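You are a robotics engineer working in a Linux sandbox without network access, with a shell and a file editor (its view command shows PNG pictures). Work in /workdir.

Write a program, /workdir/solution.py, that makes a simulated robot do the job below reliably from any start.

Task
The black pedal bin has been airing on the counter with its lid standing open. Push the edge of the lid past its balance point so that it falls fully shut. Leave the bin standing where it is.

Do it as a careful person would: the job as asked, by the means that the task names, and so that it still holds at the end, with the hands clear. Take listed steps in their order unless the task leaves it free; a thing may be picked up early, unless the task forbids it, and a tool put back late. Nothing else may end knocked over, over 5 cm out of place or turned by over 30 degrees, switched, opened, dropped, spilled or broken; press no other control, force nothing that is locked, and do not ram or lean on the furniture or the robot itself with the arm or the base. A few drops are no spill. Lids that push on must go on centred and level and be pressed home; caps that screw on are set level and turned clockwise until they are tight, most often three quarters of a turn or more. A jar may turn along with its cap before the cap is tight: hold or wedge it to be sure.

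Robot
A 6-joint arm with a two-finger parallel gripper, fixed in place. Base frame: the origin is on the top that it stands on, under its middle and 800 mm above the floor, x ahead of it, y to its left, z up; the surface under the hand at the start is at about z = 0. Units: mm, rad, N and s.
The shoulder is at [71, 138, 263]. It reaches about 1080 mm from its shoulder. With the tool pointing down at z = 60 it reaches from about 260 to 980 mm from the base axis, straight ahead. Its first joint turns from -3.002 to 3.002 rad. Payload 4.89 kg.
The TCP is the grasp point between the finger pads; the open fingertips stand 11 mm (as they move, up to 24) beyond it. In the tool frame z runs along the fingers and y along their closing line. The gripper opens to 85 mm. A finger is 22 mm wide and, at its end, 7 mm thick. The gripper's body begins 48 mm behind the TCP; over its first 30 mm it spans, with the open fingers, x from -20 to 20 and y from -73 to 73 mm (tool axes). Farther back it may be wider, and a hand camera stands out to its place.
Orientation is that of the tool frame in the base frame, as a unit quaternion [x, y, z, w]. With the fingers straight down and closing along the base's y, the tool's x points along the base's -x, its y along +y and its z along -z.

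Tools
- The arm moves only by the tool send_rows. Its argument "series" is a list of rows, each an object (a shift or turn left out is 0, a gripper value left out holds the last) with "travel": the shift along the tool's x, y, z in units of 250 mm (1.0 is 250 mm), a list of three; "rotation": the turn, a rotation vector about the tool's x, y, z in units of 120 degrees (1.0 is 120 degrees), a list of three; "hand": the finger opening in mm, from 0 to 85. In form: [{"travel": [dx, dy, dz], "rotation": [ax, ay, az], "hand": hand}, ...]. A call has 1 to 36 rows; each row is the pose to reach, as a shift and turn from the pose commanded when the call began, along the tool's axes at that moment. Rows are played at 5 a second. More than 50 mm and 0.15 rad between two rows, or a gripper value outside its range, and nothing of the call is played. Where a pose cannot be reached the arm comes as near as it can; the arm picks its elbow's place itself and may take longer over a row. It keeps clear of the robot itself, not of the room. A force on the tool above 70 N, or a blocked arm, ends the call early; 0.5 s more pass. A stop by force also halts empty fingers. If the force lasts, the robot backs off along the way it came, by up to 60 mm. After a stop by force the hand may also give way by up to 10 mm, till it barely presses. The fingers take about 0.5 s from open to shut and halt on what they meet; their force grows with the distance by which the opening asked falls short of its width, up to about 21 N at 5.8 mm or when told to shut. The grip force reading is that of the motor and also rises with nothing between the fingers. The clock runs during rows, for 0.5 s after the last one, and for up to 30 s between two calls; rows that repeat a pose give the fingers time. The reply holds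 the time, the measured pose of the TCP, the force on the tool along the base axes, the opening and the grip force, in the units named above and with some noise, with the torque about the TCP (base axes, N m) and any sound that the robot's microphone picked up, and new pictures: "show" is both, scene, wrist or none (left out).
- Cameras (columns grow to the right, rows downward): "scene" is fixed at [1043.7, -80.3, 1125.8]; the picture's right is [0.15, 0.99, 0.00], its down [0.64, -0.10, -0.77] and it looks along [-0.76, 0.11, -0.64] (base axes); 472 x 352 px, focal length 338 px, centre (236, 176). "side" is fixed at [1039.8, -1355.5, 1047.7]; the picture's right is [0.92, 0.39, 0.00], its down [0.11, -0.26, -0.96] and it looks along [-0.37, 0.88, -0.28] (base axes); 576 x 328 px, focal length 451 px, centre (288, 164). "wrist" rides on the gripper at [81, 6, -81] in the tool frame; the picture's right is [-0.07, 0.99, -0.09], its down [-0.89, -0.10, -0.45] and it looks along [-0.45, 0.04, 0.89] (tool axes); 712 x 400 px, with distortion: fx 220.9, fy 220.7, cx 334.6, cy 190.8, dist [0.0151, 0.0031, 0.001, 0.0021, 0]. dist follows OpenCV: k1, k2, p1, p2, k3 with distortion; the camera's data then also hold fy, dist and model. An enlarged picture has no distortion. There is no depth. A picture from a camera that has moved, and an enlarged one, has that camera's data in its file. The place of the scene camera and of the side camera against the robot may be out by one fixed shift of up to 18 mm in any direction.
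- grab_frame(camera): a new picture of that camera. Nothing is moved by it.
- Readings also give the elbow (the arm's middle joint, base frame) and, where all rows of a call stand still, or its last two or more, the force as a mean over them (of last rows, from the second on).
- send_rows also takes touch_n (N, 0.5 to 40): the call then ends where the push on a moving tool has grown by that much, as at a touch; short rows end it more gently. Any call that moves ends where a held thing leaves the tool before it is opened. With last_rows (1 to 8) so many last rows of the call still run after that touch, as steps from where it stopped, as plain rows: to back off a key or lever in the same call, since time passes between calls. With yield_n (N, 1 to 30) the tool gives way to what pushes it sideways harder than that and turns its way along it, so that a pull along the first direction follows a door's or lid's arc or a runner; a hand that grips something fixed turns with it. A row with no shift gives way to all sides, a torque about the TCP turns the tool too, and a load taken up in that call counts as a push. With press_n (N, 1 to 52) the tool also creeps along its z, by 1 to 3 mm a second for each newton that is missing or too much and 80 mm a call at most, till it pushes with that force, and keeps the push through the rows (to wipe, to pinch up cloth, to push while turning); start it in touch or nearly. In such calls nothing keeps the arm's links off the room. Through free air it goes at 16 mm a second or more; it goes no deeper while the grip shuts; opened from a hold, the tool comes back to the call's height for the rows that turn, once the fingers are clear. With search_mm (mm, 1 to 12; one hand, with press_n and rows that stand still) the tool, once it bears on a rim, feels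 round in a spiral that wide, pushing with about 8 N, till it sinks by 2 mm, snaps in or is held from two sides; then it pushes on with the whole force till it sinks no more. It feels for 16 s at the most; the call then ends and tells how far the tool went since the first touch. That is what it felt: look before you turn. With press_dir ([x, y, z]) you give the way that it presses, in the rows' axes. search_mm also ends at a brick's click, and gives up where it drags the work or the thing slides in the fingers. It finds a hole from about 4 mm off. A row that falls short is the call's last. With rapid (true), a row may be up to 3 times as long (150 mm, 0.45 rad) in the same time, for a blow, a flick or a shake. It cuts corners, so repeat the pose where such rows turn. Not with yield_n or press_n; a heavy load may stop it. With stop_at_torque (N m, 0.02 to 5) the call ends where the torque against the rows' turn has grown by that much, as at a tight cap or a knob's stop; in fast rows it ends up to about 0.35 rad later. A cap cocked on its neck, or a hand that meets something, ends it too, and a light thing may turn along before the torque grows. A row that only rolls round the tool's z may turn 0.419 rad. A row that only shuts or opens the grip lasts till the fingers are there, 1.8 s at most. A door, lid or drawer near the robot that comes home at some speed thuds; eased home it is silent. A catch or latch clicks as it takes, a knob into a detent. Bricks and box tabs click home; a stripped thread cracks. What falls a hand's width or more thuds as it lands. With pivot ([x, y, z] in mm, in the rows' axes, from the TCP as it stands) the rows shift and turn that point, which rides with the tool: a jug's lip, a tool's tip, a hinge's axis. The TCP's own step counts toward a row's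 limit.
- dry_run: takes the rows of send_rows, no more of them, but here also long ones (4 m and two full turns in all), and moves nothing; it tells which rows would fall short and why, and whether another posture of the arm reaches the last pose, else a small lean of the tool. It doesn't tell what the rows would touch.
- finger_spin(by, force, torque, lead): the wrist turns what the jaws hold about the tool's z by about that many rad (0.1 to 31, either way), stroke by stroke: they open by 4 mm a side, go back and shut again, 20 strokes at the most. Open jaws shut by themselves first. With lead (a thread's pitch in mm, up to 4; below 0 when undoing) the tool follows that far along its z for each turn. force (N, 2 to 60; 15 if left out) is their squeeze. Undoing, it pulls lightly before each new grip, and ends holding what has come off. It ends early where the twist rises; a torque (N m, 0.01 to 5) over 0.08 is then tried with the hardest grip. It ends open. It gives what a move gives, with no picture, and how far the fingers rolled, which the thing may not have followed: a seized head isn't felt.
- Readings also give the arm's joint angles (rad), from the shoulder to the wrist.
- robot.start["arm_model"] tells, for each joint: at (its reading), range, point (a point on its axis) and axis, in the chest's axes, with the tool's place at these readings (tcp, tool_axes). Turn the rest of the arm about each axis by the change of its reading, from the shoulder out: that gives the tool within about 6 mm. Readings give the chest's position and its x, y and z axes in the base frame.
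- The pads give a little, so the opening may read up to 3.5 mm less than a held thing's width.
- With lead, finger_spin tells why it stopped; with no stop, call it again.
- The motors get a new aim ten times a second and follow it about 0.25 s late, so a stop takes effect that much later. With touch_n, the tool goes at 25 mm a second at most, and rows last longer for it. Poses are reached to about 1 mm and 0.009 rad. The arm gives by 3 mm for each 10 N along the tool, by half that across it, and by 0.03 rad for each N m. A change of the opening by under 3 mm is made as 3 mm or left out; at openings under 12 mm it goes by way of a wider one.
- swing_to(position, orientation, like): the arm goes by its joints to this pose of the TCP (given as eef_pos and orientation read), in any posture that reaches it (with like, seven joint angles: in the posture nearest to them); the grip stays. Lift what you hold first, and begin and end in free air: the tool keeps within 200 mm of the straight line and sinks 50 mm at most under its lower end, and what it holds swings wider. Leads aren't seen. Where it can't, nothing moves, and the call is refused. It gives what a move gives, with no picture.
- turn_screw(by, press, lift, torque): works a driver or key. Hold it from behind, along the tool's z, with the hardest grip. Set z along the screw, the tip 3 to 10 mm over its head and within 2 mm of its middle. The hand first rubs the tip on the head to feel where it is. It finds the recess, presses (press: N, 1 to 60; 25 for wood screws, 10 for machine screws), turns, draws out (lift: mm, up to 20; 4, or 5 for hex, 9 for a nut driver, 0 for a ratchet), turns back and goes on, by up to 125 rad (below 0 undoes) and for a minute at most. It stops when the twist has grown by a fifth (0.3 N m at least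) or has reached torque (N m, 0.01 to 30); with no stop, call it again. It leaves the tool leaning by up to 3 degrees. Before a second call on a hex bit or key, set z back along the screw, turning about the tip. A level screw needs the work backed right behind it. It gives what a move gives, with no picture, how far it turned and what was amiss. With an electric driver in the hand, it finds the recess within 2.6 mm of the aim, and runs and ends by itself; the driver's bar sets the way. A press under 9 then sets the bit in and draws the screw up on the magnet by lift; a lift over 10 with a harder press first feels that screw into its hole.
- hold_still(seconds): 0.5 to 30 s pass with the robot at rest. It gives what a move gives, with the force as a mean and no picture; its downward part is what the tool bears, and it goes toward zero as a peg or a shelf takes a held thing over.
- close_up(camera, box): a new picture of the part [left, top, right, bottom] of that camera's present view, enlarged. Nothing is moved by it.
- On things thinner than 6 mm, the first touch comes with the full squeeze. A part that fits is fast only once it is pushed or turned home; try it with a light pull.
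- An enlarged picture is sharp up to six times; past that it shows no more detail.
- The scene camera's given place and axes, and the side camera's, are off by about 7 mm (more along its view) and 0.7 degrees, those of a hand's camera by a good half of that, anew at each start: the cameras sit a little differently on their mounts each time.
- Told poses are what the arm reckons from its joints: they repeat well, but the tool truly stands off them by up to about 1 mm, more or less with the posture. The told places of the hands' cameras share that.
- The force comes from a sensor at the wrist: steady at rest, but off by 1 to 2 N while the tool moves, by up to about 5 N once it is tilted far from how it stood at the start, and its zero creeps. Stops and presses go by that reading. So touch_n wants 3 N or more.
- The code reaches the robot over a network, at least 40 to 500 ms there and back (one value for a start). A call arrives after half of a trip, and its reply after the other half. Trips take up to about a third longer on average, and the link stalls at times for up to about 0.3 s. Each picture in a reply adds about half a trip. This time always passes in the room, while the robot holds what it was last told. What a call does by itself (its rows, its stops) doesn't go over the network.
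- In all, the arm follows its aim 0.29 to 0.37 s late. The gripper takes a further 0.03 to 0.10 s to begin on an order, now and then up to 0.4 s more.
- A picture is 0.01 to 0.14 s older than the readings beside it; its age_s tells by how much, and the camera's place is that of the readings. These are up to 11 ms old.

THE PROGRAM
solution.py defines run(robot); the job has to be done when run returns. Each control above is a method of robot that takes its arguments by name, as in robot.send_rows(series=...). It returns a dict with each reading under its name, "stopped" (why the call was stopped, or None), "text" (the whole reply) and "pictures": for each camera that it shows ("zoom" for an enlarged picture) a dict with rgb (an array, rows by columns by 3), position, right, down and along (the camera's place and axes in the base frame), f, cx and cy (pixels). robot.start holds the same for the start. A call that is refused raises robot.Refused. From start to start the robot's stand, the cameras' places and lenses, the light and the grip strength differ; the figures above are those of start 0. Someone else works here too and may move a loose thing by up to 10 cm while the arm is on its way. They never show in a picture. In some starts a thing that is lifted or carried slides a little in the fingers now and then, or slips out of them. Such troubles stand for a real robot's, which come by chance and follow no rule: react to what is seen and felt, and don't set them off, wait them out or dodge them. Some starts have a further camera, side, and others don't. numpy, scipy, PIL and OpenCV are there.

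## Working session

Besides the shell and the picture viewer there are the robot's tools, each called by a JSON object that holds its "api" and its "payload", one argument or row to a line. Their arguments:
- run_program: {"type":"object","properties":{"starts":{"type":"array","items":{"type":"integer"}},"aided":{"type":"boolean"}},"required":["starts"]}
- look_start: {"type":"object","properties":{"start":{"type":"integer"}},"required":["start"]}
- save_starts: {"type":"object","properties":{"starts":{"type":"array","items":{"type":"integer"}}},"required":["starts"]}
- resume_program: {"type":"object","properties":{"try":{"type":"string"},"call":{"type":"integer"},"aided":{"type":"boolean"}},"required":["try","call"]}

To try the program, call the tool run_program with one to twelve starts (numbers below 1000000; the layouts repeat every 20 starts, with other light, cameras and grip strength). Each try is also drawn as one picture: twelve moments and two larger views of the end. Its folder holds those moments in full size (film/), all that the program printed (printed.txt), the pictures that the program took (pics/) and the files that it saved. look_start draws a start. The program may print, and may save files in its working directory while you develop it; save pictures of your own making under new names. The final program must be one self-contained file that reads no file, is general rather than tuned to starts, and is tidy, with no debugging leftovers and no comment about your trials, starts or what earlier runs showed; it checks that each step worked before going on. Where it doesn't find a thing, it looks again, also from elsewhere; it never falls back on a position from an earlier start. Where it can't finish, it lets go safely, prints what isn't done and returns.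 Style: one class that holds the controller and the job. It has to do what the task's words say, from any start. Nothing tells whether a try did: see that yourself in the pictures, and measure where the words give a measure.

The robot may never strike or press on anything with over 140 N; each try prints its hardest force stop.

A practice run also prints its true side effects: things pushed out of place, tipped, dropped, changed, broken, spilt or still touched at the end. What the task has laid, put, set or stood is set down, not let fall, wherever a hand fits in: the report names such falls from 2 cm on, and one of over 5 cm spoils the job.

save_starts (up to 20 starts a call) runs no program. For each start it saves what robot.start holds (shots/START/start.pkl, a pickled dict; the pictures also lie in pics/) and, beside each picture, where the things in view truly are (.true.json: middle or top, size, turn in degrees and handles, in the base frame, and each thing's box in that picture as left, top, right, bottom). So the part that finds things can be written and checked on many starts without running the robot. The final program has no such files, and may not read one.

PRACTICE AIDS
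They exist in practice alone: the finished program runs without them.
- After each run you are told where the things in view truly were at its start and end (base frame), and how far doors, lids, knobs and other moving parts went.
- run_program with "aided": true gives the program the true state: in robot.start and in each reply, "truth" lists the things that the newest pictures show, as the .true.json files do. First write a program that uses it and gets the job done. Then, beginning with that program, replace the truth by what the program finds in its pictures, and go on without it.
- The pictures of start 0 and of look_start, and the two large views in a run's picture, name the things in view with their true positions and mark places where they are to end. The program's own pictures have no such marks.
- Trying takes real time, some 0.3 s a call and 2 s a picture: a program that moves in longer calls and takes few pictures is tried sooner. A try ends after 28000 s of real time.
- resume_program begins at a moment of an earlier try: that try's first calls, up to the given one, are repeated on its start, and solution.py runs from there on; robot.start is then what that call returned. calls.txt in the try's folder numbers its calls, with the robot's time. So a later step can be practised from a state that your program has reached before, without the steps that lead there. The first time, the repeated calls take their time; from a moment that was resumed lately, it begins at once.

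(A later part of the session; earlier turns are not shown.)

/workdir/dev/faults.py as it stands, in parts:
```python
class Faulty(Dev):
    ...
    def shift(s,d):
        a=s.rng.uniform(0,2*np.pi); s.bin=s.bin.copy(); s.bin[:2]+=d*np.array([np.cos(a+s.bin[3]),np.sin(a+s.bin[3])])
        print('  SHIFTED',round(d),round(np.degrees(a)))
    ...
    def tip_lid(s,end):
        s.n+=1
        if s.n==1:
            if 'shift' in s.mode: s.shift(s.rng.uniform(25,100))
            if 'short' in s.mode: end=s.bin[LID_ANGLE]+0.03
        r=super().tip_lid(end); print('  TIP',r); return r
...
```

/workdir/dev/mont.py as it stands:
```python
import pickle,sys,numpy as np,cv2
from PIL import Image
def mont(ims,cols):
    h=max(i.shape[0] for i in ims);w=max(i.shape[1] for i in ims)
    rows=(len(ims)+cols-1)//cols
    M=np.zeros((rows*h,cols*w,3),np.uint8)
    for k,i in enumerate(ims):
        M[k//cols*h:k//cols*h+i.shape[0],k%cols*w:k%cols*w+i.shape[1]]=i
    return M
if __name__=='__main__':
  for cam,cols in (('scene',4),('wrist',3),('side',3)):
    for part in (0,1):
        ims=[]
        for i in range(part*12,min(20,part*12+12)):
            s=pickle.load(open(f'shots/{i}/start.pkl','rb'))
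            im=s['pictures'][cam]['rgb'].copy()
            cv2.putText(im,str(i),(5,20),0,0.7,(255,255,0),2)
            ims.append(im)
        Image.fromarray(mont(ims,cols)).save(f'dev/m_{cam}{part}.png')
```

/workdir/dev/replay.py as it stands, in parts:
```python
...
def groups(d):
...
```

```bash
cd /workdir && export OMP_NUM_THREADS=1; echo 0 1 | xargs -n1 -P2 python3 dev/evalstart.py | sort -n > dev/s2.txt; cp dev/core.py dev/core_v2.py; cp dev/core_v1.py dev/core.py;  echo 0 1 | xargs -n1 -P2 python3 dev/evalstart.py | sort -n > dev/s1.txt; cp dev/core_v2.py dev/core.py; paste <(sed 's/ [01]\.[0-9][0-9][0-9] \([0-9]\) .*/ n\1/' dev/s1.txt) <(sed 's/ [01]\.[0-9][0-9][0-9] \([0-9]\) .*/ n\1/' dev/s2.txt | cut -d' ' -f2-) | column -t -s$'\t'
```

```text
bash: column: command not found
```

```bash
cd /workdir && python3 - <<'E'
import re,numpy as np
for f in ('s1','s2'):
    L=open(f'dev/{f}.txt').read().splitlines()
    for c in ('sc','si','wr'):
        A=np.array([[float(x) for x in m.groups()] for l in L for m in [re.search(c+r' (\d+)/([\d.]+)',l)] if m])
        print(f,c,len(A),'err med/max',np.median(A[:,0]),A[:,0].max(),'supp',np.sort(A[:,1])[:8])
    E=np.array([[int(x) for x in re.search(r'all \[(.*?)\]',l)[1].split()] for l in L])
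    print(f,len(L),'all rms',np.sqrt((E**2).mean(0)).round(1),'max',E.max(0),'min',E.min(0))
E
```

```text
s1 sc 60 err med/max 17.0 34.0 supp [0.66 0.68 0.74 0.77 0.79 0.8  0.81 0.81]
s1 si 60 err med/max 13.5 25.0 supp [0.58 0.66 0.71 0.73 0.8  0.8  0.83 0.83]
s1 wr 32 err med/max 9.5 731.0 supp [0.5  0.51 0.52 0.52 0.55 0.57 0.6  0.6 ]
s1 60 all rms [4.7 4.9 6.9] max [15  9 16] min [-10 -12 -14]
s2 sc 60 err med/max 17.0 34.0 supp [0.65 0.71 0.74 0.75 0.79 0.8  0.8  0.81]
s2 si 60 err med/max 13.0 25.0 supp [0.57 0.64 0.66 0.71 0.73 0.74 0.76 0.8 ]
s2 wr 30 err med/max 10.5 728.0 supp [0.5  0.51 0.52 0.52 0.53 0.55 0.55 0.56]
s2 60 all rms [5.1 4.7 6.9] max [17  9 16] min [ -8 -12 -15]
```

```bash
cd /workdir && export OMP_NUM_THREADS=1; cat dev/evalmoved.py; ls -d runs/00[678]_* | grep -v 006_start110 | xargs -n13 -P2 python3 dev/evalruns.py | sort -n
```

```text
import sys;sys.path.insert(0,'dev')
from replay import *
for d in sys.argv[1:]:
    c,G=groups(d); k=[i for i,g in enumerate(G) if i and g[-1].camera=='wrist'][0]
    p,A=find_open_bin([v for v in G[k] if v.camera!='side']); H=[g[0] for g in G[k:] if g[-1].camera!='wrist'][:2]
    if not H: continue
    for v in H: v.error=A[0].error
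    out=np.min([support([v],p,1) for v in H],0).round(2)
    M=[np.array([support([H[-1]],p+np.r_[m*np.cos(t),m*np.sin(t),0,0,0,0],1) for t in np.arange(12)*np.pi/6]) for m in (15,25,50)]
    print(d.split('start')[1],err(p,truth(d)),out,'moved',*[m.max(0).round(2) for m in M],'pass',[int(np.all(m>=PART_MATCH,1).sum()) for m in M])
0 [ 6  5 -7] y0 a-0 sc[0.75 0.89] wr[0.6  0.97] open 94 | unch 0.69 moved15/25 0.29/0.24 | shut 0.9 0.89 FP[]
8 [ 2 -2  7] y-0 a-1 sc[0.85 0.84] wr[0.79 1.  ] open 88 | unch 0.84 moved15/25 0.42/0.27 | shut -0.4 0.84 FP[]
20 [1 2 0] y0 a-0 sc[0.84 0.84] wr[0.61 1.  ] open 94 | unch 0.84 moved15/25 0.46/0.33 | shut 0.3 0.87 FP[]
29 [-2  5  2] y-0 a-0 sc[0.65 0.86] wr[0.62 0.98] open 94 | unch 0.66 moved15/25 0.36/0.29 | shut 0.5 0.85 FP[]
39 [ 1  5 -6] y1 a0 sc[0.59 0.94] wr[0.81 0.91] open 90 | unch 0.60 moved15/25 0.38/0.27 | shut 0.4 0.83 FP[]
100 [0 1 3] y0 a-1 sc[0.72 0.95] wr[0.56 1.  ] open 93 | unch 0.64 moved15/25 0.38/0.34 | shut -0.1 0.91 FP[]
100 [4 0 6] y0 a0 sc[0.69 0.95] wr[0.59 1.  ] open 94 | unch 0.70 moved15/25 0.35/0.32 | shut 1.0 0.90 FP[]
102 [-2  1  4] y0 a0 sc[0.83 0.9 ] wr[0.7  0.93] open 94 | unch 0.81 moved15/25 0.48/0.32 | shut 0.1 0.91 FP[]
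103 [ 1  2 -5] y-0 a-0 sc[0.91 0.8 ] wr[0.71 0.86] open 92 | unch 0.85 moved15/25 0.51/0.36 | shut 0.2 0.73 FP['side']
104 [ 5  8 -3] y-1 a0 sc[0.82 0.94] wr[0.5 0.9] open 90 | unch 0.84 moved15/25 0.33/0.30 | shut 0.8 0.77 FP['scene']
105 [ -5   8 -11] y-1 a0 sc[0.91 0.9 ] wr[0.56 0.91] open 87 | unch 0.90 moved15/25 0.38/0.24 | shut 0.4 0.66 FP[]
106 [ 0  2 -2] y-0 a-1 sc[0.93 0.88] wr[0.81 0.96] open 93 | unch 0.86 moved15/25 0.38/0.26 | shut 0.5 0.84 FP[]
107 [2 1 0] y-0 a0 sc[0.8  0.87] wr[0.57 0.98] open 95 | unch 0.76 moved15/25 0.39/0.27 | shut 1.1 0.85 FP['scene']
108 [ 7 -3 -5] y0 a-0 sc[0.75 0.87] wr[0.89 1.  ] open 89 | unch 0.80 moved15/25 0.45/0.30 | shut 0.7 0.88 FP[]
109 [-4  3 -1] y0 a1 sc[0.87 0.86] wr[0.6  0.92] open 95 | unch 0.84 moved15/25 0.54/0.37 | shut 0.7 0.87 FP[]
110 [3 8 5] y0 a-0 sc[0.79 0.84] wr[0.69 0.96] open 94 | unch 0.79 moved15/25 0.41/0.26 | shut 0.8 0.93 FP[]
111 [ 0  4 -7] y0 a-0 sc[0.85 0.92] wr[0.45 0.85] open 95 | unch 0.83 moved15/25 0.47/0.32 | shut -0.6 0.78 FP['scene']
112 [-5  2 -5] y-0 a-1 sc[1.   0.95] wr[0.9  0.96] open 93 | unch 0.91 moved15/25 0.63/0.44 | shut 0.3 0.78 FP[]
113 [ 4  3 -2] y0 a-0 sc[0.95 0.86] wr[0.65 0.95] open 97 | unch 0.85 moved15/25 0.35/0.31 | shut -0.1 1.00 FP[]
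114 [-2  5 -6] y-0 a-1 sc[0.92 0.84] wr[0.81 0.71] open 86 | unch 0.85 moved15/25 0.44/0.32 | shut 0.6 0.92 FP[]
115 [ 0  1 -7] y-1 a1 sc[0.95 0.94] wr[0.6  0.92] open 95 | unch 0.88 moved15/25 0.38/0.25 | shut 1.2 0.90 FP[]
116 [-1  3 -6] y-0 a-0 sc[0.86 0.88] wr[0.5  0.78] open 90 | unch 0.83 moved15/25 0.42/0.33 | shut 0.8 0.83 FP[]
117 [ 2 -1 -4] y-0 a-0 sc[0.94 0.9 ] wr[0.84 0.77] open 94 | unch 0.90 moved15/25 0.45/0.28 | shut 0.7 0.88 FP[]
118 [ 5  0 -3] y-1 a-0 sc[0.83 0.92] wr[0.56 0.82] open 89 | unch 0.85 moved15/25 0.30/0.24 | shut 0.4 0.83 FP[]
119 [2 5 0] y0 a-1 sc[0.88 0.87] wr[0.79 1.  ] open 89 | unch 0.87 moved15/25 0.39/0.30 | shut -0.3 0.82 FP[]
```

```bash
cd /workdir && export OMP_NUM_THREADS=1; ls -d runs/00[678]_* | grep -v 006_start110 | xargs -n13 -P2 python3 dev/evalmoved.py | sort -n
```

```text
0 [ 6  5 -7] y0 a-0 [0.69 0.91] moved [0.42 0.55] [0.34 0.33] [0.35 0.24] pass [0, 0, 0]
8 [ 2 -2  7] y-0 a-1 [0.86 0.84] moved [0.51 0.54] [0.4  0.36] [0.37 0.3 ] pass [0, 0, 0]
20 [1 2 0] y0 a-0 [0.85 0.84] moved [0.46 0.6 ] [0.36 0.35] [0.28 0.27] pass [1, 0, 0]
29 [-2  5  2] y-0 a-0 [0.66 0.85] moved [0.48 0.59] [0.38 0.3 ] [0.28 0.2 ] pass [0, 0, 0]
39 [ 1  5 -6] y1 a0 [0.6  0.94] moved [0.51 0.45] [0.43 0.34] [0.27 0.22] pass [0, 0, 0]
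100 [0 1 3] y0 a-1 [0.64 0.95] moved [0.4  0.51] [0.36 0.43] [0.25 0.3 ] pass [0, 0, 0]
100 [4 0 6] y0 a0 [0.7  0.95] moved [0.47 0.53] [0.35 0.42] [0.23 0.31] pass [0, 0, 0]
102 [-2  1  4] y0 a0 [0.81 0.9 ] moved [0.55 0.58] [0.5  0.33] [0.26 0.31] pass [0, 0, 0]
103 [ 1  2 -5] y-0 a-0 [0.9  0.85] moved [0.54 0.54] [0.35 0.3 ] [0.26 0.19] pass [0, 0, 0]
104 [ 5  8 -3] y-1 a0 [0.84 0.91] moved [0.5  0.55] [0.43 0.47] [0.3  0.28] pass [0, 0, 0]
105 [ -5   8 -11] y-1 a0 [0.9 0.9] moved [0.5  0.55] [0.36 0.4 ] [0.26 0.21] pass [0, 0, 0]
106 [ 0  2 -2] y-0 a-1 [0.89 0.86] moved [0.49 0.67] [0.34 0.46] [0.26 0.29] pass [0, 0, 0]
107 [2 1 0] y-0 a0 [0.76 0.87] moved [0.47 0.47] [0.35 0.32] [0.32 0.23] pass [0, 0, 0]
108 [ 7 -3 -5] y0 a-0 [0.8  0.84] moved [0.56 0.56] [0.36 0.43] [0.32 0.25] pass [0, 0, 0]
109 [-4  3 -1] y0 a1 [0.84 0.86] moved [0.52 0.67] [0.43 0.45] [0.36 0.33] pass [1, 0, 0]
110 [3 8 5] y0 a-0 [0.79 0.84] moved [0.5  0.54] [0.41 0.36] [0.34 0.31] pass [0, 0, 0]
111 [ 0  4 -7] y0 a-0 [0.83 0.92] moved [0.53 0.55] [0.35 0.35] [0.22 0.17] pass [0, 0, 0]
112 [-5  2 -5] y-0 a-1 [0.99 0.91] moved [0.65 0.67] [0.44 0.71] [0.39 0.38] pass [2, 0, 0]
113 [ 4  3 -2] y0 a-0 [0.87 0.85] moved [0.43 0.63] [0.33 0.35] [0.24 0.32] pass [1, 0, 0]
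114 [-2  5 -6] y-0 a-1 [0.91 0.85] moved [0.58 0.69] [0.41 0.44] [0.32 0.28] pass [1, 0, 0]
115 [ 0  1 -7] y-1 a1 [0.88 0.94] moved [0.46 0.64] [0.35 0.33] [0.24 0.3 ] pass [1, 0, 0]
116 [-1  3 -6] y-0 a-0 [0.83 0.89] moved [0.5  0.64] [0.34 0.48] [0.33 0.32] pass [1, 0, 0]
117 [ 2 -1 -4] y-0 a-0 [0.93 0.9 ] moved [0.48 0.63] [0.31 0.44] [0.26 0.38] pass [1, 0, 0]
118 [ 5  0 -3] y-1 a-0 [0.85 0.9 ] moved [0.45 0.51] [0.31 0.35] [0.23 0.32] pass [0, 0, 0]
119 [2 5 0] y0 a-1 [0.88 0.87] moved [0.47 0.59] [0.33 0.35] [0.28 0.22] pass [0, 0, 0]
```

```bash
cd /workdir && python3 - <<'E'
import sys;sys.path.insert(0,'dev')
from replay import *
ims=[np.array(Image.open(f'shots/{i}/pics/000_side.png').convert('RGB')) for i in (0,11,31,5,25,18)]
Image.fromarray(mont(ims,3)).save('dev/a.png')
import glob
for d in sorted(glob.glob('runs/00[6789]*')):
    L=pickle.load(open(d+'/log.pkl','rb'))
    E=np.array([r['elbow'] for n,r in L if 'elbow' in r]);J=np.array([r['joint angles'] for n,r in L if 'elbow' in r])
    r=E[:,0]*np.cos(J[:,0])+E[:,1]*np.sin(J[:,0]); print(d[5:],int(r[0]),int(r[1:].min()),end=' | ')
E
```

```text
006_start102 15 96 | 006_start103 19 -233 | 006_start104 7 129 | 006_start106 13 60 | 006_start107 21 -228 | 006_start108 23 4 | 006_start109 17 67 | 006_start110 13 161 | 006_start111 57 149 | 006_start112 30 -82 | 006_start114 19 -4 | 006_start117 8 -20 | 007_start100 50 -81 | 007_start105 7 61 | 007_start110 13 75 | 007_start113 27 170 | 007_start115 46 101 | 007_start116 64 121 | 007_start118 18 98 | 007_start39 28 0 | 008_start0 148 -94 | 008_start100 50 -96 | 008_start119 145 94 | 008_start20 -125 -98 | 008_start29 24 -3 | 008_start8 131 36 | 009_start201 16 16 | 009_start202 19 -114 | 009_start203 26 11 | 009_start204 15 -2 | 009_start205 37 -117 | 009_start206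 134 81 | 009_start207 8 -173 | 009_start208 14 32 | 009_start209 24 -8 | 009_start210 95 75 | 009_start211 41 203 | 009_start212 30 0 | 
```

View /workdir/dev/a.png

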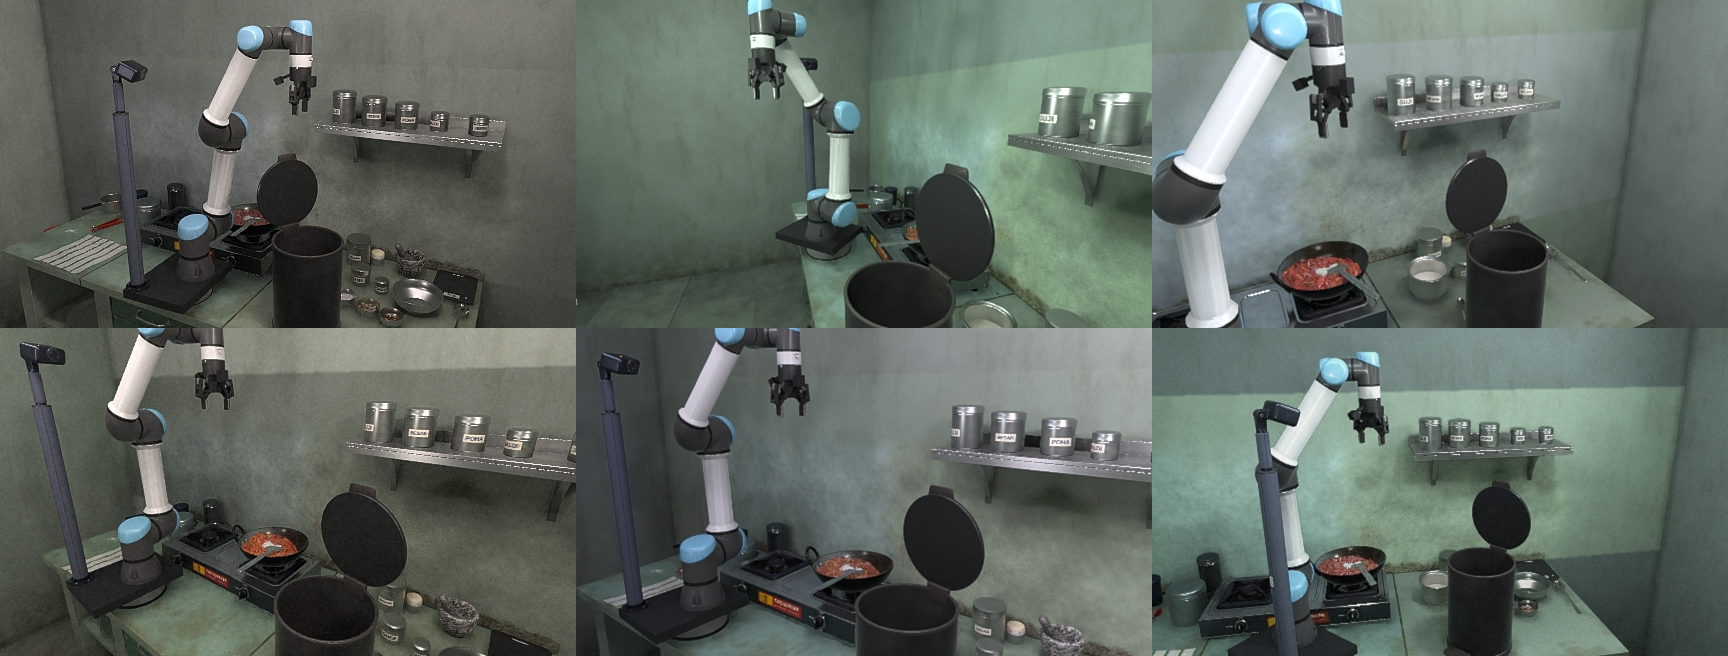

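```bash
cd /workdir && python3 - <<'E'
s=open('dev/faults.py').read()
s=s.replace("a=s.rng.uniform(0,2*np.pi);","a=0 if 'fwd' in s.mode else s.rng.uniform(0,2*np.pi);")
s=s.replace("            if 'short' in s.mode","            if 'fwd' in s.mode: s.shift(s.rng.uniform(25,60))\n            if 'short' in s.mode")
open('dev/faults.py','w').write(s)
E
(cat dev/core.py dev/suffix.py dev/faults.py; echo "MODES=['noside fwd unseen','noside fwd unseen','noside fwd unseen','noside blind3']") > solution.py
```

```text
(no output)
```

{"api": "run_program", "payload": {
  "starts": [213,214,215,216,217,218,219,220,221,223,228,232],
  "aided": true
}}

```text
start 213: the program ran to its end; ended at 63 s after 23 calls; force stops 0; side effects: none; picture: runs/010_start213/film.png
truly, at the start (base frame, mm): pedal bin lid middle [608.0, -467.0, 471.0], turned to 94.0 degrees (shut 0.0, open 94.0); kadai pan middle [473.0, 60.0, 193.0], turned -50.0 degrees; steel spatula middle [399.0, -95.0, 217.0], turned 51.0 degrees
truly, at the end (base frame, mm): pedal bin lid middle [490.0, -558.0, 360.0], turned to -0.0 degrees (shut 0.0, open 94.0)
truly, parts that move: pedal bin lid turns from 0 (shut) to 94 (open) degrees: 94 at the start, -0 to 94 on the way, -0 at the end
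FAULT noside fwd unseen
  MEASURE True err [ 1 -1  3] y-0.3 a-0.3 s1.002 sc[0.9  0.93] wr[0.73 0.96]
  SHIFTED 46 0
send 5 27.4 [594.8, -451.4, 640.1] F [0.5, -1.1, 1.3] stopped in row 2: the force on the tool changed by as much as was asked; the commanded pose now lies on the row's line, as far along as the tool got ["stopped in row 2: the force on the tool changed by as much as was asked; the commanded pose now lies on the row's line, as far along as the tool got"]
  TIP False
  MEASURE True err [ 1 -4  1] y-0.5 a-0.6 s1.004 sc[0.93 0.93] wr[0.79 1.  ]
   TRUE [590.0, -481.0, 346.0] [-0.61, 0.79, 0.0] 49.3
   TRUE [590.0, -481.0, 346.0] [-0.61, 0.79, 0.0] -0.0
  TIP True
  SHUTFIT 1.5 [0.89 0.52]
Done: the lid has fallen shut and the hand is clear.

start 214: the program ran to its end; ended at 79 s after 24 calls; force stops 0; side effects: none; picture: runs/010_start214/film.png
truly, at the start (base frame, mm): pedal bin lid middle [663.0, -468.0, 471.0], turned to 86.9 degrees (shut 0.0, open 94.0); steel spatula middle [376.0, 6.0, 216.0], turned 58.0 degrees; suji canister middle [806.0, 12.0, 721.0], turned -53.0 degrees; kadai pan middle [430.0, 170.0, 192.0], turned -43.0 degrees; suji canister lid middle [806.0, 12.0, 781.0], turned -53.0 degrees; burner head middle [440.0, 161.0, 102.0], turned -43.0 degrees
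truly, at the end (base frame, mm): pedal bin lid middle [531.0, -450.0, 359.0], turned to -0.0 degrees (shut 0.0, open 94.0); suji canister lid middle [806.0, 12.0, 781.0], turned -53.0 degrees; suji canister middle [806.0, 12.0, 721.0], turned -53.0 degrees; besan canister lid middle [911.0, -81.0, 766.0], turned -85.0 degrees
truly, parts that move: pedal bin lid turns from 0 (shut) to 94 (open) degrees: 86.9 at the start, -0 to 87 on the way, -0 at the end
FAULT noside fwd unseen
  MEASURE True err [4 3 3] y-0.2 a-0.3 s1.000 sc[0.86 0.86] wr[0.59 0.78]
  SHIFTED 55 0
send 5 35.9 [636.9, -446.8, 636.6] F [1.1, -0.1, 1.1] stopped in row 3: the force on the tool changed by as much as was asked; the commanded pose now lies on the row's line, as far along as the tool got ["stopped in row 3: the force on the tool changed by as much as was asked; the commanded pose now lies on the row's line, as far along as the tool got"]
   TRUE [656.0, -467.0, 345.0] [0.14, 0.99, 0.0] 87.0
  TIP False
  MEASURE True err [3 0 2] y-0.2 a-0.4 s1.002 sc[0.88 0.87] wr[0.68 0.78]
   TRUE [656.0, -467.0, 345.0] [0.14, 0.99, 0.0] 34.4
   TRUE [656.0, -467.0, 345.0] [0.14, 0.99, 0.0] -0.0
  TIP True
  SHUTFIT 1.1 [0.99 0.7 ]
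Done: the lid has fallen shut and the hand is clear.

start 215: the program ran to its end; ended at 3 s after 1 calls; force stops 0; side effects: none; picture: runs/010_start215/film.png
truly, at the start (base frame, mm): pedal bin lid middle [594.0, -338.0, 466.0], turned to 94.0 degrees (shut 0.0, open 94.0)
truly, at the end (base frame, mm): pedal bin lid middle [594.0, -338.0, 466.0], turned to 94.0 degrees (shut 0.0, open 94.0)
truly, parts that move: pedal bin lid turns from 0 (shut) to 94 (open) degrees: 94 at the start, 94 to 94 on the way, 94 at the end
FAULT noside blind3
Not done: the bin's lid was not seen to be shut, as the arm did not get through (None).

start 216: the program ran to its end; ended at 10 s after 3 calls; force stops 0; side effects: none; picture: runs/010_start216/film.png
truly, at the start (base frame, mm): pedal bin lid middle [643.0, -464.0, 472.0], turned to 90.6 degrees (shut 0.0, open 94.0); kadai pan middle [457.0, 105.0, 193.0], turned -47.0 degrees; steel spatula middle [392.0, -54.0, 217.0], turned 54.0 degrees
truly, at the end (base frame, mm): pedal bin lid middle [643.0, -464.0, 472.0], turned to 90.6 degrees (shut 0.0, open 94.0)
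truly, parts that move: pedal bin lid turns from 0 (shut) to 94 (open) degrees: 90.6 at the start, 90.6 to 90.6 on the way, 90.6 at the end
FAULT noside blind3
Not done: the bin's lid was not seen to be shut, as the arm did not get through (None).

start 217: the program ran to its end; ended at 85 s after 23 calls; force stops 0; side effects: none; picture: runs/010_start217/film.png
truly, at the start (base frame, mm): pedal bin lid middle [683.0, -438.0, 466.0], turned to 94.0 degrees (shut 0.0, open 94.0)
truly, at the end (base frame, mm): pedal bin lid middle [535.0, -427.0, 356.0], turned to -0.0 degrees (shut 0.0, open 94.0); suji canister lid middle [821.0, 37.0, 777.0], turned 1.0 degrees; suji canister middle [821.0, 37.0, 717.0], turned 1.0 degrees; besan canister lid middle [904.0, -69.0, 762.0], turned -13.0 degrees; besan canister middle [904.0, -69.0, 710.0], turned -13.0 degrees
truly, parts that move: pedal bin lid turns from 0 (shut) to 94 (open) degrees: 94 at the start, -0 to 94 on the way, -0 at the end
FAULT noside fwd unseen
  MEASURE True err [ 3 -3 -3] y-0.3 a-0.2 s0.997 sc[0.84 0.8 ] wr[0.67 0.78]
  SHIFTED 48 0
send 5 36.5 [676.2, -407.5, 633.8] F [-0.2, -1.1, 1.4] stopped in row 2: the force on the tool changed by as much as was asked; the commanded pose now lies on the row's line, as far along as the tool got ["stopped in row 2: the force on the tool changed by as much as was asked; the commanded pose now lies on the row's line, as far along as the tool got"]
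   TRUE [660.0, -437.0, 341.0] [0.08, 1.0, 0.0] 94.0
  TIP False
  MEASURE True err [ 1 -6 -5] y-0.0 a-0.3 s0.999 sc[0.86 0.8 ] wr[0.75 0.75]
   TRUE [660.0, -437.0, 341.0] [0.08, 1.0, 0.0] 22.6
   TRUE [660.0, -437.0, 341.0] [0.08, 1.0, 0.0] -0.0
  TIP True
  SHUTFIT 0.5 [0.92 0.75]
Done: the lid has fallen shut and the hand is clear.

start 218: the program ran to its end; ended at 80 s after 26 calls; force stops 0; side effects: none; picture: runs/010_start218/film.png
truly, at the start (base frame, mm): pedal bin lid middle [663.0, -491.0, 473.0], turned to 88.8 degrees (shut 0.0, open 94.0); suji canister lid middle [824.0, -46.0, 783.0], turned -101.0 degrees
truly, at the end (base frame, mm): pedal bin lid middle [526.0, -485.0, 361.0], turned to -0.0 degrees (shut 0.0, open 94.0); suji canister lid middle [824.0, -46.0, 783.0], turned -101.0 degrees; suji canister middle [824.0, -46.0, 723.0], turned -101.0 degrees
truly, parts that move: pedal bin lid turns from 0 (shut) to 94 (open) degrees: 88.8 at the start, -0 to 89.9 on the way, -0 at the end
FAULT noside fwd unseen
  MEASURE True err [  5   8 -12] y-0.7 a-0.2 s1.010 sc[0.84 0.92] wr[0.49 0.78]
  SHIFTED 60 0
send 5 33.6 [635.8, -481.8, 615.6] F [-0.2, 0.8, 1.0] stopped in row 3: the force on the tool changed by as much as was asked; the commanded pose now lies on the row's line, as far along as the tool got ["stopped in row 3: the force on the tool changed by as much as was asked; the commanded pose now lies on the row's line, as far along as the tool got"]
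   TRUE [652.0, -491.0, 347.0] [0.04, 1.0, 0.0] 89.9
  TIP False
  MEASURE True err [  3   4 -14] y-0.5 a-0.6 s1.013 sc[0.85 0.9 ] wr[0.82 0.9 ]
  MEASURE True err [  5   8 -12] y-0.6 a-0.4 s1.009 sc[0.85 0.9 ] wr[0.64 0.77]
   TRUE [652.0, -491.0, 347.0] [0.04, 1.0, 0.0] -0.0
  TIP True
  SHUTFIT 0.6 [0.8  0.78]
Done: the lid has fallen shut and the hand is clear.

start 219: the program ran to its end; ended at 55 s after 23 calls; force stops 0; side effects: none; picture: runs/010_start219/film.png
truly, at the start (base frame, mm): pedal bin lid middle [536.0, -359.0, 471.0], turned to 89.7 degrees (shut 0.0, open 94.0)
truly, at the end (base frame, mm): pedal bin lid middle [517.0, -497.0, 359.0], turned to -0.0 degrees (shut 0.0, open 94.0)
truly, parts that move: pedal bin lid turns from 0 (shut) to 94 (open) degrees: 89.7 at the start, -0 to 89.7 on the way, -0 at the end
FAULT noside fwd unseen
  MEASURE True err [-1 -1 11] y-0.0 a-0.6 s1.008 sc[0.93 0.9 ] wr[0.77 1.  ]
  SHIFTED 53 0
send 5 23.7 [525.3, -352.4, 637.2] F [0.5, 0.5, 1.4] stopped in row 3: the force on the tool changed by as much as was asked; the commanded pose now lies on the row's line, as far along as the tool got ["stopped in row 3: the force on the tool changed by as much as was asked; the commanded pose now lies on the row's line, as far along as the tool got"]
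  TIP False
  MEASURE True err [ 4 -1  8] y-0.6 a-0.4 s1.005 sc[0.9  0.91] wr[0.72 0.95]
   TRUE [534.0, -372.0, 345.0] [-0.99, 0.14, 0.0] 48.0
   TRUE [534.0, -372.0, 345.0] [-0.99, 0.14, 0.0] -0.0
  TIP True
  SHUTFIT 0.3 [0.83 0.82]
Done: the lid has fallen shut and the hand is clear.

start 220: the program ran to its end; ended at 55 s after 22 calls; force stops 0; side effects: none; picture: runs/010_start220/film.png
truly, at the start (base frame, mm): pedal bin lid middle [426.0, 74.0, 474.0], turned to 94.0 degrees (shut 0.0, open 94.0); suji canister lid middle [501.0, 524.0, 785.0], turned -38.0 degrees; suji canister middle [501.0, 524.0, 725.0], turned -38.0 degrees; besan canister lid middle [635.0, 505.0, 770.0], turned 11.0 degrees; besan canister middle [635.0, 505.0, 717.0], turned 11.0 degrees
truly, at the end (base frame, mm): pedal bin lid middle [544.0, -17.0, 363.0], turned to -0.0 degrees (shut 0.0, open 94.0)
truly, parts that move: pedal bin lid turns from 0 (shut) to 94 (open) degrees: 94 at the start, -0 to 94 on the way, -0 at the end
FAULT noside fwd unseen
  MEASURE True err [-6  1 -1] y0.0 a-0.8 s1.003 sc[0.76 0.9 ] wr[0.71 1.  ]
  SHIFTED 58 0
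send 5 18.4 [417.0, 82.2, 640.3] F [0.4, 0.7, 1.3] stopped in row 2: the force on the tool changed by as much as was asked; the commanded pose now lies on the row's line, as far along as the tool got ["stopped in row 2: the force on the tool changed by as much as was asked; the commanded pose now lies on the row's line, as far along as the tool got"]
  TIP False
  MEASURE True err [-12  -3  -5] y0.9 a0.4 s1.004 sc[0.7  0.91] wr[0.65 0.9 ]
   TRUE [444.0, 60.0, 349.0] [-0.61, -0.79, 0.0] 48.3
   TRUE [444.0, 60.0, 349.0] [-0.61, -0.79, 0.0] -0.0
  TIP True
  SHUTFIT 1.0 [0.89 0.57]
Done: the lid has fallen shut and the hand is clear.

start 221: the program ran to its end; ended at 83 s after 23 calls; force stops 0; side effects: none; picture: runs/010_start221/film.png
truly, at the start (base frame, mm): pedal bin lid middle [694.0, -553.0, 472.0], turned to 94.0 degrees (shut 0.0, open 94.0)
truly, at the end (base frame, mm): pedal bin lid middle [547.0, -537.0, 361.0], turned to -0.0 degrees (shut 0.0, open 94.0); suji canister lid middle [836.0, -89.0, 783.0], turned -101.0 degrees; suji canister middle [836.0, -89.0, 723.0], turned -101.0 degrees
truly, parts that move: pedal bin lid turns from 0 (shut) to 94 (open) degrees: 94 at the start, -0 to 94 on the way, -0 at the end
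FAULT noside fwd unseen
  MEASURE True err [ 2  0 -6] y0.0 a-0.4 s1.002 sc[0.95 0.91] wr[0.74 0.88]
  SHIFTED 47 0
send 5 36.4 [689.6, -509.1, 634.7] F [-0.3, -0.1, -1.0] stopped in row 2: the force on the tool changed by as much as was asked; the commanded pose now lies on the row's line, as far along as the tool got ["stopped in row 2: the force on the tool changed by as much as was asked; the commanded pose now lies on the row's line, as far along as the tool got"]
   TRUE [672.0, -551.0, 347.0] [0.11, 0.99, 0.0] 94.0
  TIP False
  MEASURE True err [ 0 -1 -7] y0.2 a-0.6 s1.004 sc[0.95 0.88] wr[0.75 0.85]
   TRUE [672.0, -551.0, 347.0] [0.11, 0.99, 0.0] 16.2
   TRUE [672.0, -551.0, 347.0] [0.11, 0.99, 0.0] -0.0
  TIP True
  SHUTFIT 0.4 [0.82 0.9 ]
Done: the lid has fallen shut and the hand is clear.

start 223: the program ran to its end; ended at 86 s after 26 calls; force stops 0; side effects: none; picture: runs/010_start223/film.png
truly, at the start (base frame, mm): pedal bin lid middle [718.0, -484.0, 466.0], turned to 91.7 degrees (shut 0.0, open 94.0)
truly, at the end (base frame, mm): pedal bin lid middle [575.0, -468.0, 355.0], turned to -0.0 degrees (shut 0.0, open 94.0)
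truly, parts that move: pedal bin lid turns from 0 (shut) to 94 (open) degrees: 91.7 at the start, -0 to 94 on the way, -0 at the end
FAULT noside fwd unseen
  MEASURE True err [ 0 -3  1] y0.2 a-0.4 s0.992 sc[0.92 0.79] wr[0.61 0.83]
  SHIFTED 59 0
send 5 38.1 [702.9, -449.6, 629.3] F [0.1, 0.5, 0.2] stopped in row 3: the force on the tool changed by as much as was asked; the commanded pose now lies on the row's line, as far along as the tool got ["stopped in row 3: the force on the tool changed by as much as was asked; the commanded pose now lies on the row's line, as far along as the tool got"]
   TRUE [701.0, -482.0, 340.0] [0.11, 0.99, 0.0] 92.3
   TRUE [701.0, -482.0, 340.0] [0.11, 0.99, 0.0] 94.0
  TIP False
  MEASURE True err [-1 -3  4] y0.2 a-0.6 s0.991 sc[0.89 0.8 ] wr[0.76 0.76]
  MEASURE True err [-1 -3  4] y0.2 a-0.5 s0.992 sc[0.9 0.8] wr[0.87 0.71]
   TRUE [701.0, -482.0, 340.0] [0.11, 0.99, 0.0] 56.1
   TRUE [701.0, -482.0, 340.0] [0.11, 0.99, 0.0] -0.0
  TIP True
  SHUTFIT 0.2 [0.88 0.57]
Done: the lid has fallen shut and the hand is clear.

start 228: the program ran to its end; ended at 39 s after 13 calls; force stops 0; side effects: none; picture: runs/010_start228/film.png
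truly, at the start (base frame, mm): pedal bin lid middle [480.0, -332.0, 468.0], turned to 89.0 degrees (shut 0.0, open 94.0)
truly, at the end (base frame, mm): pedal bin lid middle [508.0, -467.0, 356.0], turned to -0.0 degrees (shut 0.0, open 94.0)
truly, parts that move: pedal bin lid turns from 0 (shut) to 94 (open) degrees: 89 at the start, -0 to 89 on the way, -0 at the end
FAULT noside fwd unseen
  MEASURE True err [ 1 -2  5] y-0.3 a-0.1 s1.001 sc[0.81 0.85] wr[0.8 1. ]
  SHIFTED 43 0
   TRUE [483.0, -344.0, 341.0] [-0.98, -0.2, 0.0] 86.9
   TRUE [483.0, -344.0, 341.0] [-0.98, -0.2, 0.0] -0.0
  TIP True
  SHUTFIT 0.1 [0.89 0.75]
Done: the lid has fallen shut and the hand is clear.

start 232: the program ran to its end; ended at 80 s after 23 calls; force stops 0; side effects: none; picture: runs/010_start232/film.png
truly, at the start (base frame, mm): pedal bin lid middle [713.0, -528.0, 473.0], turned to 94.0 degrees (shut 0.0, open 94.0)
truly, at the end (base frame, mm): pedal bin lid middle [565.0, -524.0, 363.0], turned to -0.0 degrees (shut 0.0, open 94.0); suji canister lid middle [873.0, -70.0, 785.0], turned -90.0 degrees; suji canister middle [873.0, -70.0, 725.0], turned -90.0 degrees
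truly, parts that move: pedal bin lid turns from 0 (shut) to 94 (open) degrees: 94 at the start, -0 to 94 on the way, -0 at the end
FAULT noside fwd unseen
  MEASURE True err [ 5 -1 -4] y-0.1 a-0.1 s1.003 sc[0.94 0.88] wr[0.7  0.84]
  SHIFTED 48 0
send 5 35.8 [702.4, -485.4, 636.1] F [1.4, 0.2, 1.7] stopped in row 2: the force on the tool changed by as much as was asked; the commanded pose now lies on the row's line, as far along as the tool got ["stopped in row 2: the force on the tool changed by as much as was asked; the commanded pose now lies on the row's line, as far along as the tool got"]
   TRUE [691.0, -527.0, 349.0] [0.03, 1.0, 0.0] 94.0
  TIP False
  MEASURE True err [ 6  0 -5] y0.1 a-0.2 s1.003 sc[0.97 0.89] wr[0.74 0.85]
   TRUE [691.0, -527.0, 349.0] [0.03, 1.0, 0.0] 11.3
   TRUE [691.0, -527.0, 349.0] [0.03, 1.0, 0.0] -0.0
  TIP True
  SHUTFIT 0.6 [0.86 0.91]
Done: the lid has fallen shut and the hand is clear.
```

```bash
cd /workdir && python3 - <<'E'
import sys;sys.path.insert(0,'dev')
from replay import *
for d in ('runs/010_start215','runs/010_start216'):
    L=pickle.load(open(d+'/log.pkl','rb'))
    print(L[0][1]['eef_pos'],L[0][1]['joint angles'],L[0][1]['arm_model']['range'])
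    for n,r in L[1:]: print(n,len(r['_kw']['series']),r['text'],'\n')
E
```

```text
[157.6, -447.2, 763.3] [-1.653, 0.367, 0.0, 0.124, 0.492, 1.571, -1.653] [[-2.96706, 2.96706], [-1.65806, 1.95477], [0.0, 0.0], [0.03491, 2.86234], [-1.15192, 4.76475], [-2.96706, 2.96706], [-3.05433, 3.05433]]
send_rows 29 time_s: 2.7
eef_pos: [158.4, -438.1, 779.8]
orientation: [0.158, 0.986, -0.059, 0.004]
force: [0.0, 0.1, 0.0]
wrist_torque: [0.0, 0.01, -0.02]
opening: 0.0
finger_force: 16.3
joint angles: [-1.651, 0.213, 0.0, 0.356, 0.688, 1.573, -1.333]
elbow: [59.9, -90.1, 677.8]
out of reach, approached as far as the arm can: row 9 (row 9: the arm would meet the robot's body; short by 5.0 mm and 0.105 rad)
joints allow a turn about the tool's z of: [0.0, -1.571]
chest position: [0.1, 0.0, 263.1]
chest axes: [[1.0, 0.0, 0.0], [0.0, 1.0, 0.0], [0.0, 0.0, 1.0]] 

[473.1, 220.8, 532.2] [0.201, -0.079, 0.0, 1.424, 1.344, 1.571, 0.201] [[-2.96706, 2.96706], [-1.65806, 1.95477], [0.0, 0.0], [0.03491, 2.86234], [-1.15192, 4.76475], [-2.96706, 2.96706], [-3.05433, 3.05433]]
send_rows 13 time_s: 3.5
eef_pos: [367.9, 165.3, 754.0]
orientation: [0.0, 1.0, 0.0, -0.001]
force: [0.6, 1.0, -0.1]
mean force: [0.64, 1.02, -0.45]
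wrist_torque: [-0.12, 0.09, 0.0]
opening: 0.0
finger_force: 19.7
joint angles: [0.099, -0.044, 0.0, 0.709, 0.663, 1.571, 0.099]
elbow: [41.0, 5.0, 687.8]
joints allow a turn about the tool's z of: [2.967, -3.142]
chest position: [-0.0, 0.1, 262.9]
chest axes: [[1.0, 0.0, 0.0], [0.0, 1.0, 0.0], [0.0, 0.0, 1.0]] 

send_rows 17 time_s: 7.7
eef_pos: [376.6, 201.3, 754.0]
orientation: [-0.093, 0.951, 0.031, 0.294]
force: [1.2, 1.8, -0.8]
mean force: [1.07, 1.92, -0.81]
wrist_torque: [-0.2, 0.06, -0.16]
opening: 0.0
finger_force: 19.6
joint angles: [0.201, -0.421, 0.0, 1.312, 1.492, 1.571, 0.005]
elbow: [-112.1, -28.1, 650.9]
joints allow a turn about the tool's z of: [2.967, -2.967]
chest position: [-0.0, 0.1, 262.9]
chest axes: [[1.0, 0.0, 0.0], [0.0, 1.0, 0.0], [0.0, 0.0, 1.0]] 

send_rows 11 time_s: 10.2
eef_pos: [281.9, 301.7, 753.8]
orientation: [-0.272, 0.916, 0.081, 0.285]
force: [1.0, 2.0, -0.1]
wrist_torque: [-0.22, 0.06, -0.11]
opening: 0.0
finger_force: 19.5
joint angles: [0.572, -0.424, 0.0, 1.316, 1.494, 1.574, -0.005]
elbow: [-90.9, -89.1, 649.9]
out of reach, approached as far as the arm can: row 8 (row 8: the arm would meet the robot's body; short by 7.0 mm and 0.017 rad)
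joints allow a turn about the tool's z of: [2.967, -2.967]
chest position: [-0.0, 0.1, 262.9]
chest axes: [[1.0, 0.0, 0.0], [0.0, 1.0, 0.0], [0.0, 0.0, 1.0]] 
```

```bash
cd /workdir && python3 - <<'E'
import sys;sys.path.insert(0,'dev')
from replay import *
import glob
S={}
for p in glob.glob('shots/*/start.pkl'): S[int(p.split('/')[1])]=pickle.load(open(p,'rb'))
for p in glob.glob('runs/*/log.pkl'):
    try: S[int(p.split('start')[1].split('/')[0])]=pickle.load(open(p,'rb'))[0][1]
    except Exception as e: print(p,e)
for l in range(20):
    print(l,*[f"{i}:({S[i]['joint angles'][0]:.2f},{S[i]['joint angles'][1]:.2f},z{S[i]['eef_pos'][2]:.0f})" for i in sorted(S) if i%20==l])
print(S[0]['arm_model'])
ims=[]
for i,cam in ((0,'scene'),(0,'side'),(18,'side'),(5,'side')):
    ims.append(cv2.resize(S[i]['pictures'][cam]['rgb'][:328,:300],None,fx=2,fy=2,interpolation=cv2.INTER_CUBIC))
Image.fromarray(mont(ims,2)).save('dev/a.png')
E
```

```text
runs/002_start1/log.pkl 1
0 0:(-0.08,0.21,z771) 20:(-0.05,-0.45,z533) 100:(0.29,-0.02,z771) 220:(0.14,-0.03,z771) 5040:(-0.05,-0.45,z532)
1 1:(-1.50,0.02,z769) 21:(0.22,-0.07,z533) 201:(-1.21,-0.01,z768) 221:(-0.99,-0.03,z769) 5041:(-0.99,-0.03,z768)
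2 2:(-0.62,-0.05,z768) 22:(-0.98,-0.04,z768) 102:(-1.18,-0.02,z768) 202:(0.16,-0.09,z532) 5042:(-0.89,0.05,z792)
3 3:(-1.45,-0.01,z763) 23:(-0.92,-0.06,z762) 103:(-0.61,-0.07,z762) 203:(-0.30,-0.07,z762) 223:(-1.78,0.42,z761) 5043:(-0.72,-0.07,z762)
4 4:(-1.70,0.25,z764) 24:(-0.67,-0.06,z765) 104:(-1.47,0.00,z764) 204:(0.13,-0.10,z532) 5044:(-1.52,0.33,z764)
5 5:(0.34,-0.04,z762) 25:(0.32,-0.04,z762) 105:(-1.16,-0.04,z762) 205:(0.27,-0.05,z762) 5045:(-1.01,-0.05,z761)
6 6:(-0.42,-0.07,z764) 26:(-1.03,-0.04,z764) 106:(-0.93,-0.05,z764) 206:(-1.46,0.30,z764) 5046:(-1.53,0.33,z764)
7 7:(-1.61,0.34,z763) 27:(-0.69,-0.07,z763) 107:(-0.57,-0.07,z763) 207:(-1.13,-0.04,z763) 5047:(-1.10,-0.04,z763)
8 8:(-1.49,0.30,z763) 28:(-1.60,0.19,z797) 108:(-0.50,-0.07,z763) 208:(-0.88,-0.06,z763) 228:(-1.75,0.41,z763) 5048:(-1.33,-0.02,z763)
9 9:(-0.63,-0.06,z764) 29:(0.19,-0.08,z532) 109:(-0.79,-0.06,z764) 209:(0.19,-0.08,z532) 5049:(-0.82,-0.06,z764)
10 10:(-0.59,-0.05,z769) 30:(0.21,-0.07,z532) 110:(-1.40,0.01,z769) 210:(-1.47,0.21,z769) 5050:(-1.22,-0.01,z769)
11 11:(-0.30,-0.06,z767) 31:(0.75,0.02,z767) 111:(1.30,0.10,z767) 211:(0.08,-0.04,z767) 5051:(1.03,0.06,z766)
12 12:(0.25,-0.06,z532) 32:(-0.65,-0.04,z771) 112:(0.25,-0.06,z532) 212:(0.25,-0.07,z533) 232:(-1.20,-0.01,z770) 5052:(0.25,-0.06,z532)
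13 13:(0.14,-0.10,z533) 33:(-0.96,-0.04,z768) 113:(-0.59,-0.05,z768) 213:(0.14,-0.10,z533) 5053:(-0.78,-0.05,z768)
14 14:(-0.50,-0.06,z767) 34:(-1.19,-0.02,z767) 114:(-0.84,-0.05,z766) 214:(-0.24,-0.21,z532) 5054:(-0.24,-0.21,z532)
15 15:(-1.08,-0.04,z763) 35:(-1.28,-0.02,z763) 115:(-0.87,0.02,z784) 215:(-1.65,0.37,z763) 5055:(-1.46,0.29,z763)
16 16:(-1.56,0.40,z768) 36:(-1.55,0.39,z767) 116:(-1.02,0.08,z794) 216:(0.20,-0.08,z532) 5056:(0.20,-0.08,z532)
17 17:(-1.02,-0.05,z764) 37:(-0.60,-0.07,z763) 117:(-1.13,-0.04,z763) 217:(-1.31,-0.02,z764) 5057:(-0.21,-0.20,z533)
18 18:(-0.80,-0.04,z768) 38:(-1.50,0.02,z768) 118:(-0.99,-0.03,z768) 218:(-0.69,-0.05,z768) 5058:(-0.94,-0.04,z768)
19 19:(-1.36,-0.00,z766) 39:(0.23,-0.07,z532) 119:(-1.49,0.34,z766) 219:(-1.64,0.40,z766) 5059:(0.23,-0.07,z532)
{'at': [-0.07784, 0.20926, 0.0, 0.34191, 0.55187, 1.5708, -0.07802], 'range': [[-2.96706, 2.96706], [-1.65806, 1.95477], [0.0, 0.0], [0.03491, 2.86234], [-1.15192, 4.76475], [-2.96706, 2.96706], [-3.05433, 3.05433]], 'point': [[60.0, 0.0, 0.0], [70.7, 137.6, 0.0], [70.7, 137.6, 0.0], [148.6, 0.1, 415.8], [353.2, -15.8, 749.7], [363.1, 110.8, 749.7], [462.9, 103.0, 649.8]], 'axis': [[0.0, 0.0, 1.0], [0.0777, 0.997, 0.0], [0.0, 0.0, 0.0], [0.0777, 0.997, 0.0], [-0.0777, -0.997, 0.0], [-0.997, 0.0777, -0.0008], [0.0008, -0.0001, -1.0]], 'slides': [False, False, False, False, False, False, False], 'tcp': [463.0, 103.0, 507.7], 'tool_axes': [[-1.0, -0.0002, -0.0008], [-0.0002, 1.0, -0.0001], [0.0008, -0.0001, -1.0]]}
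```

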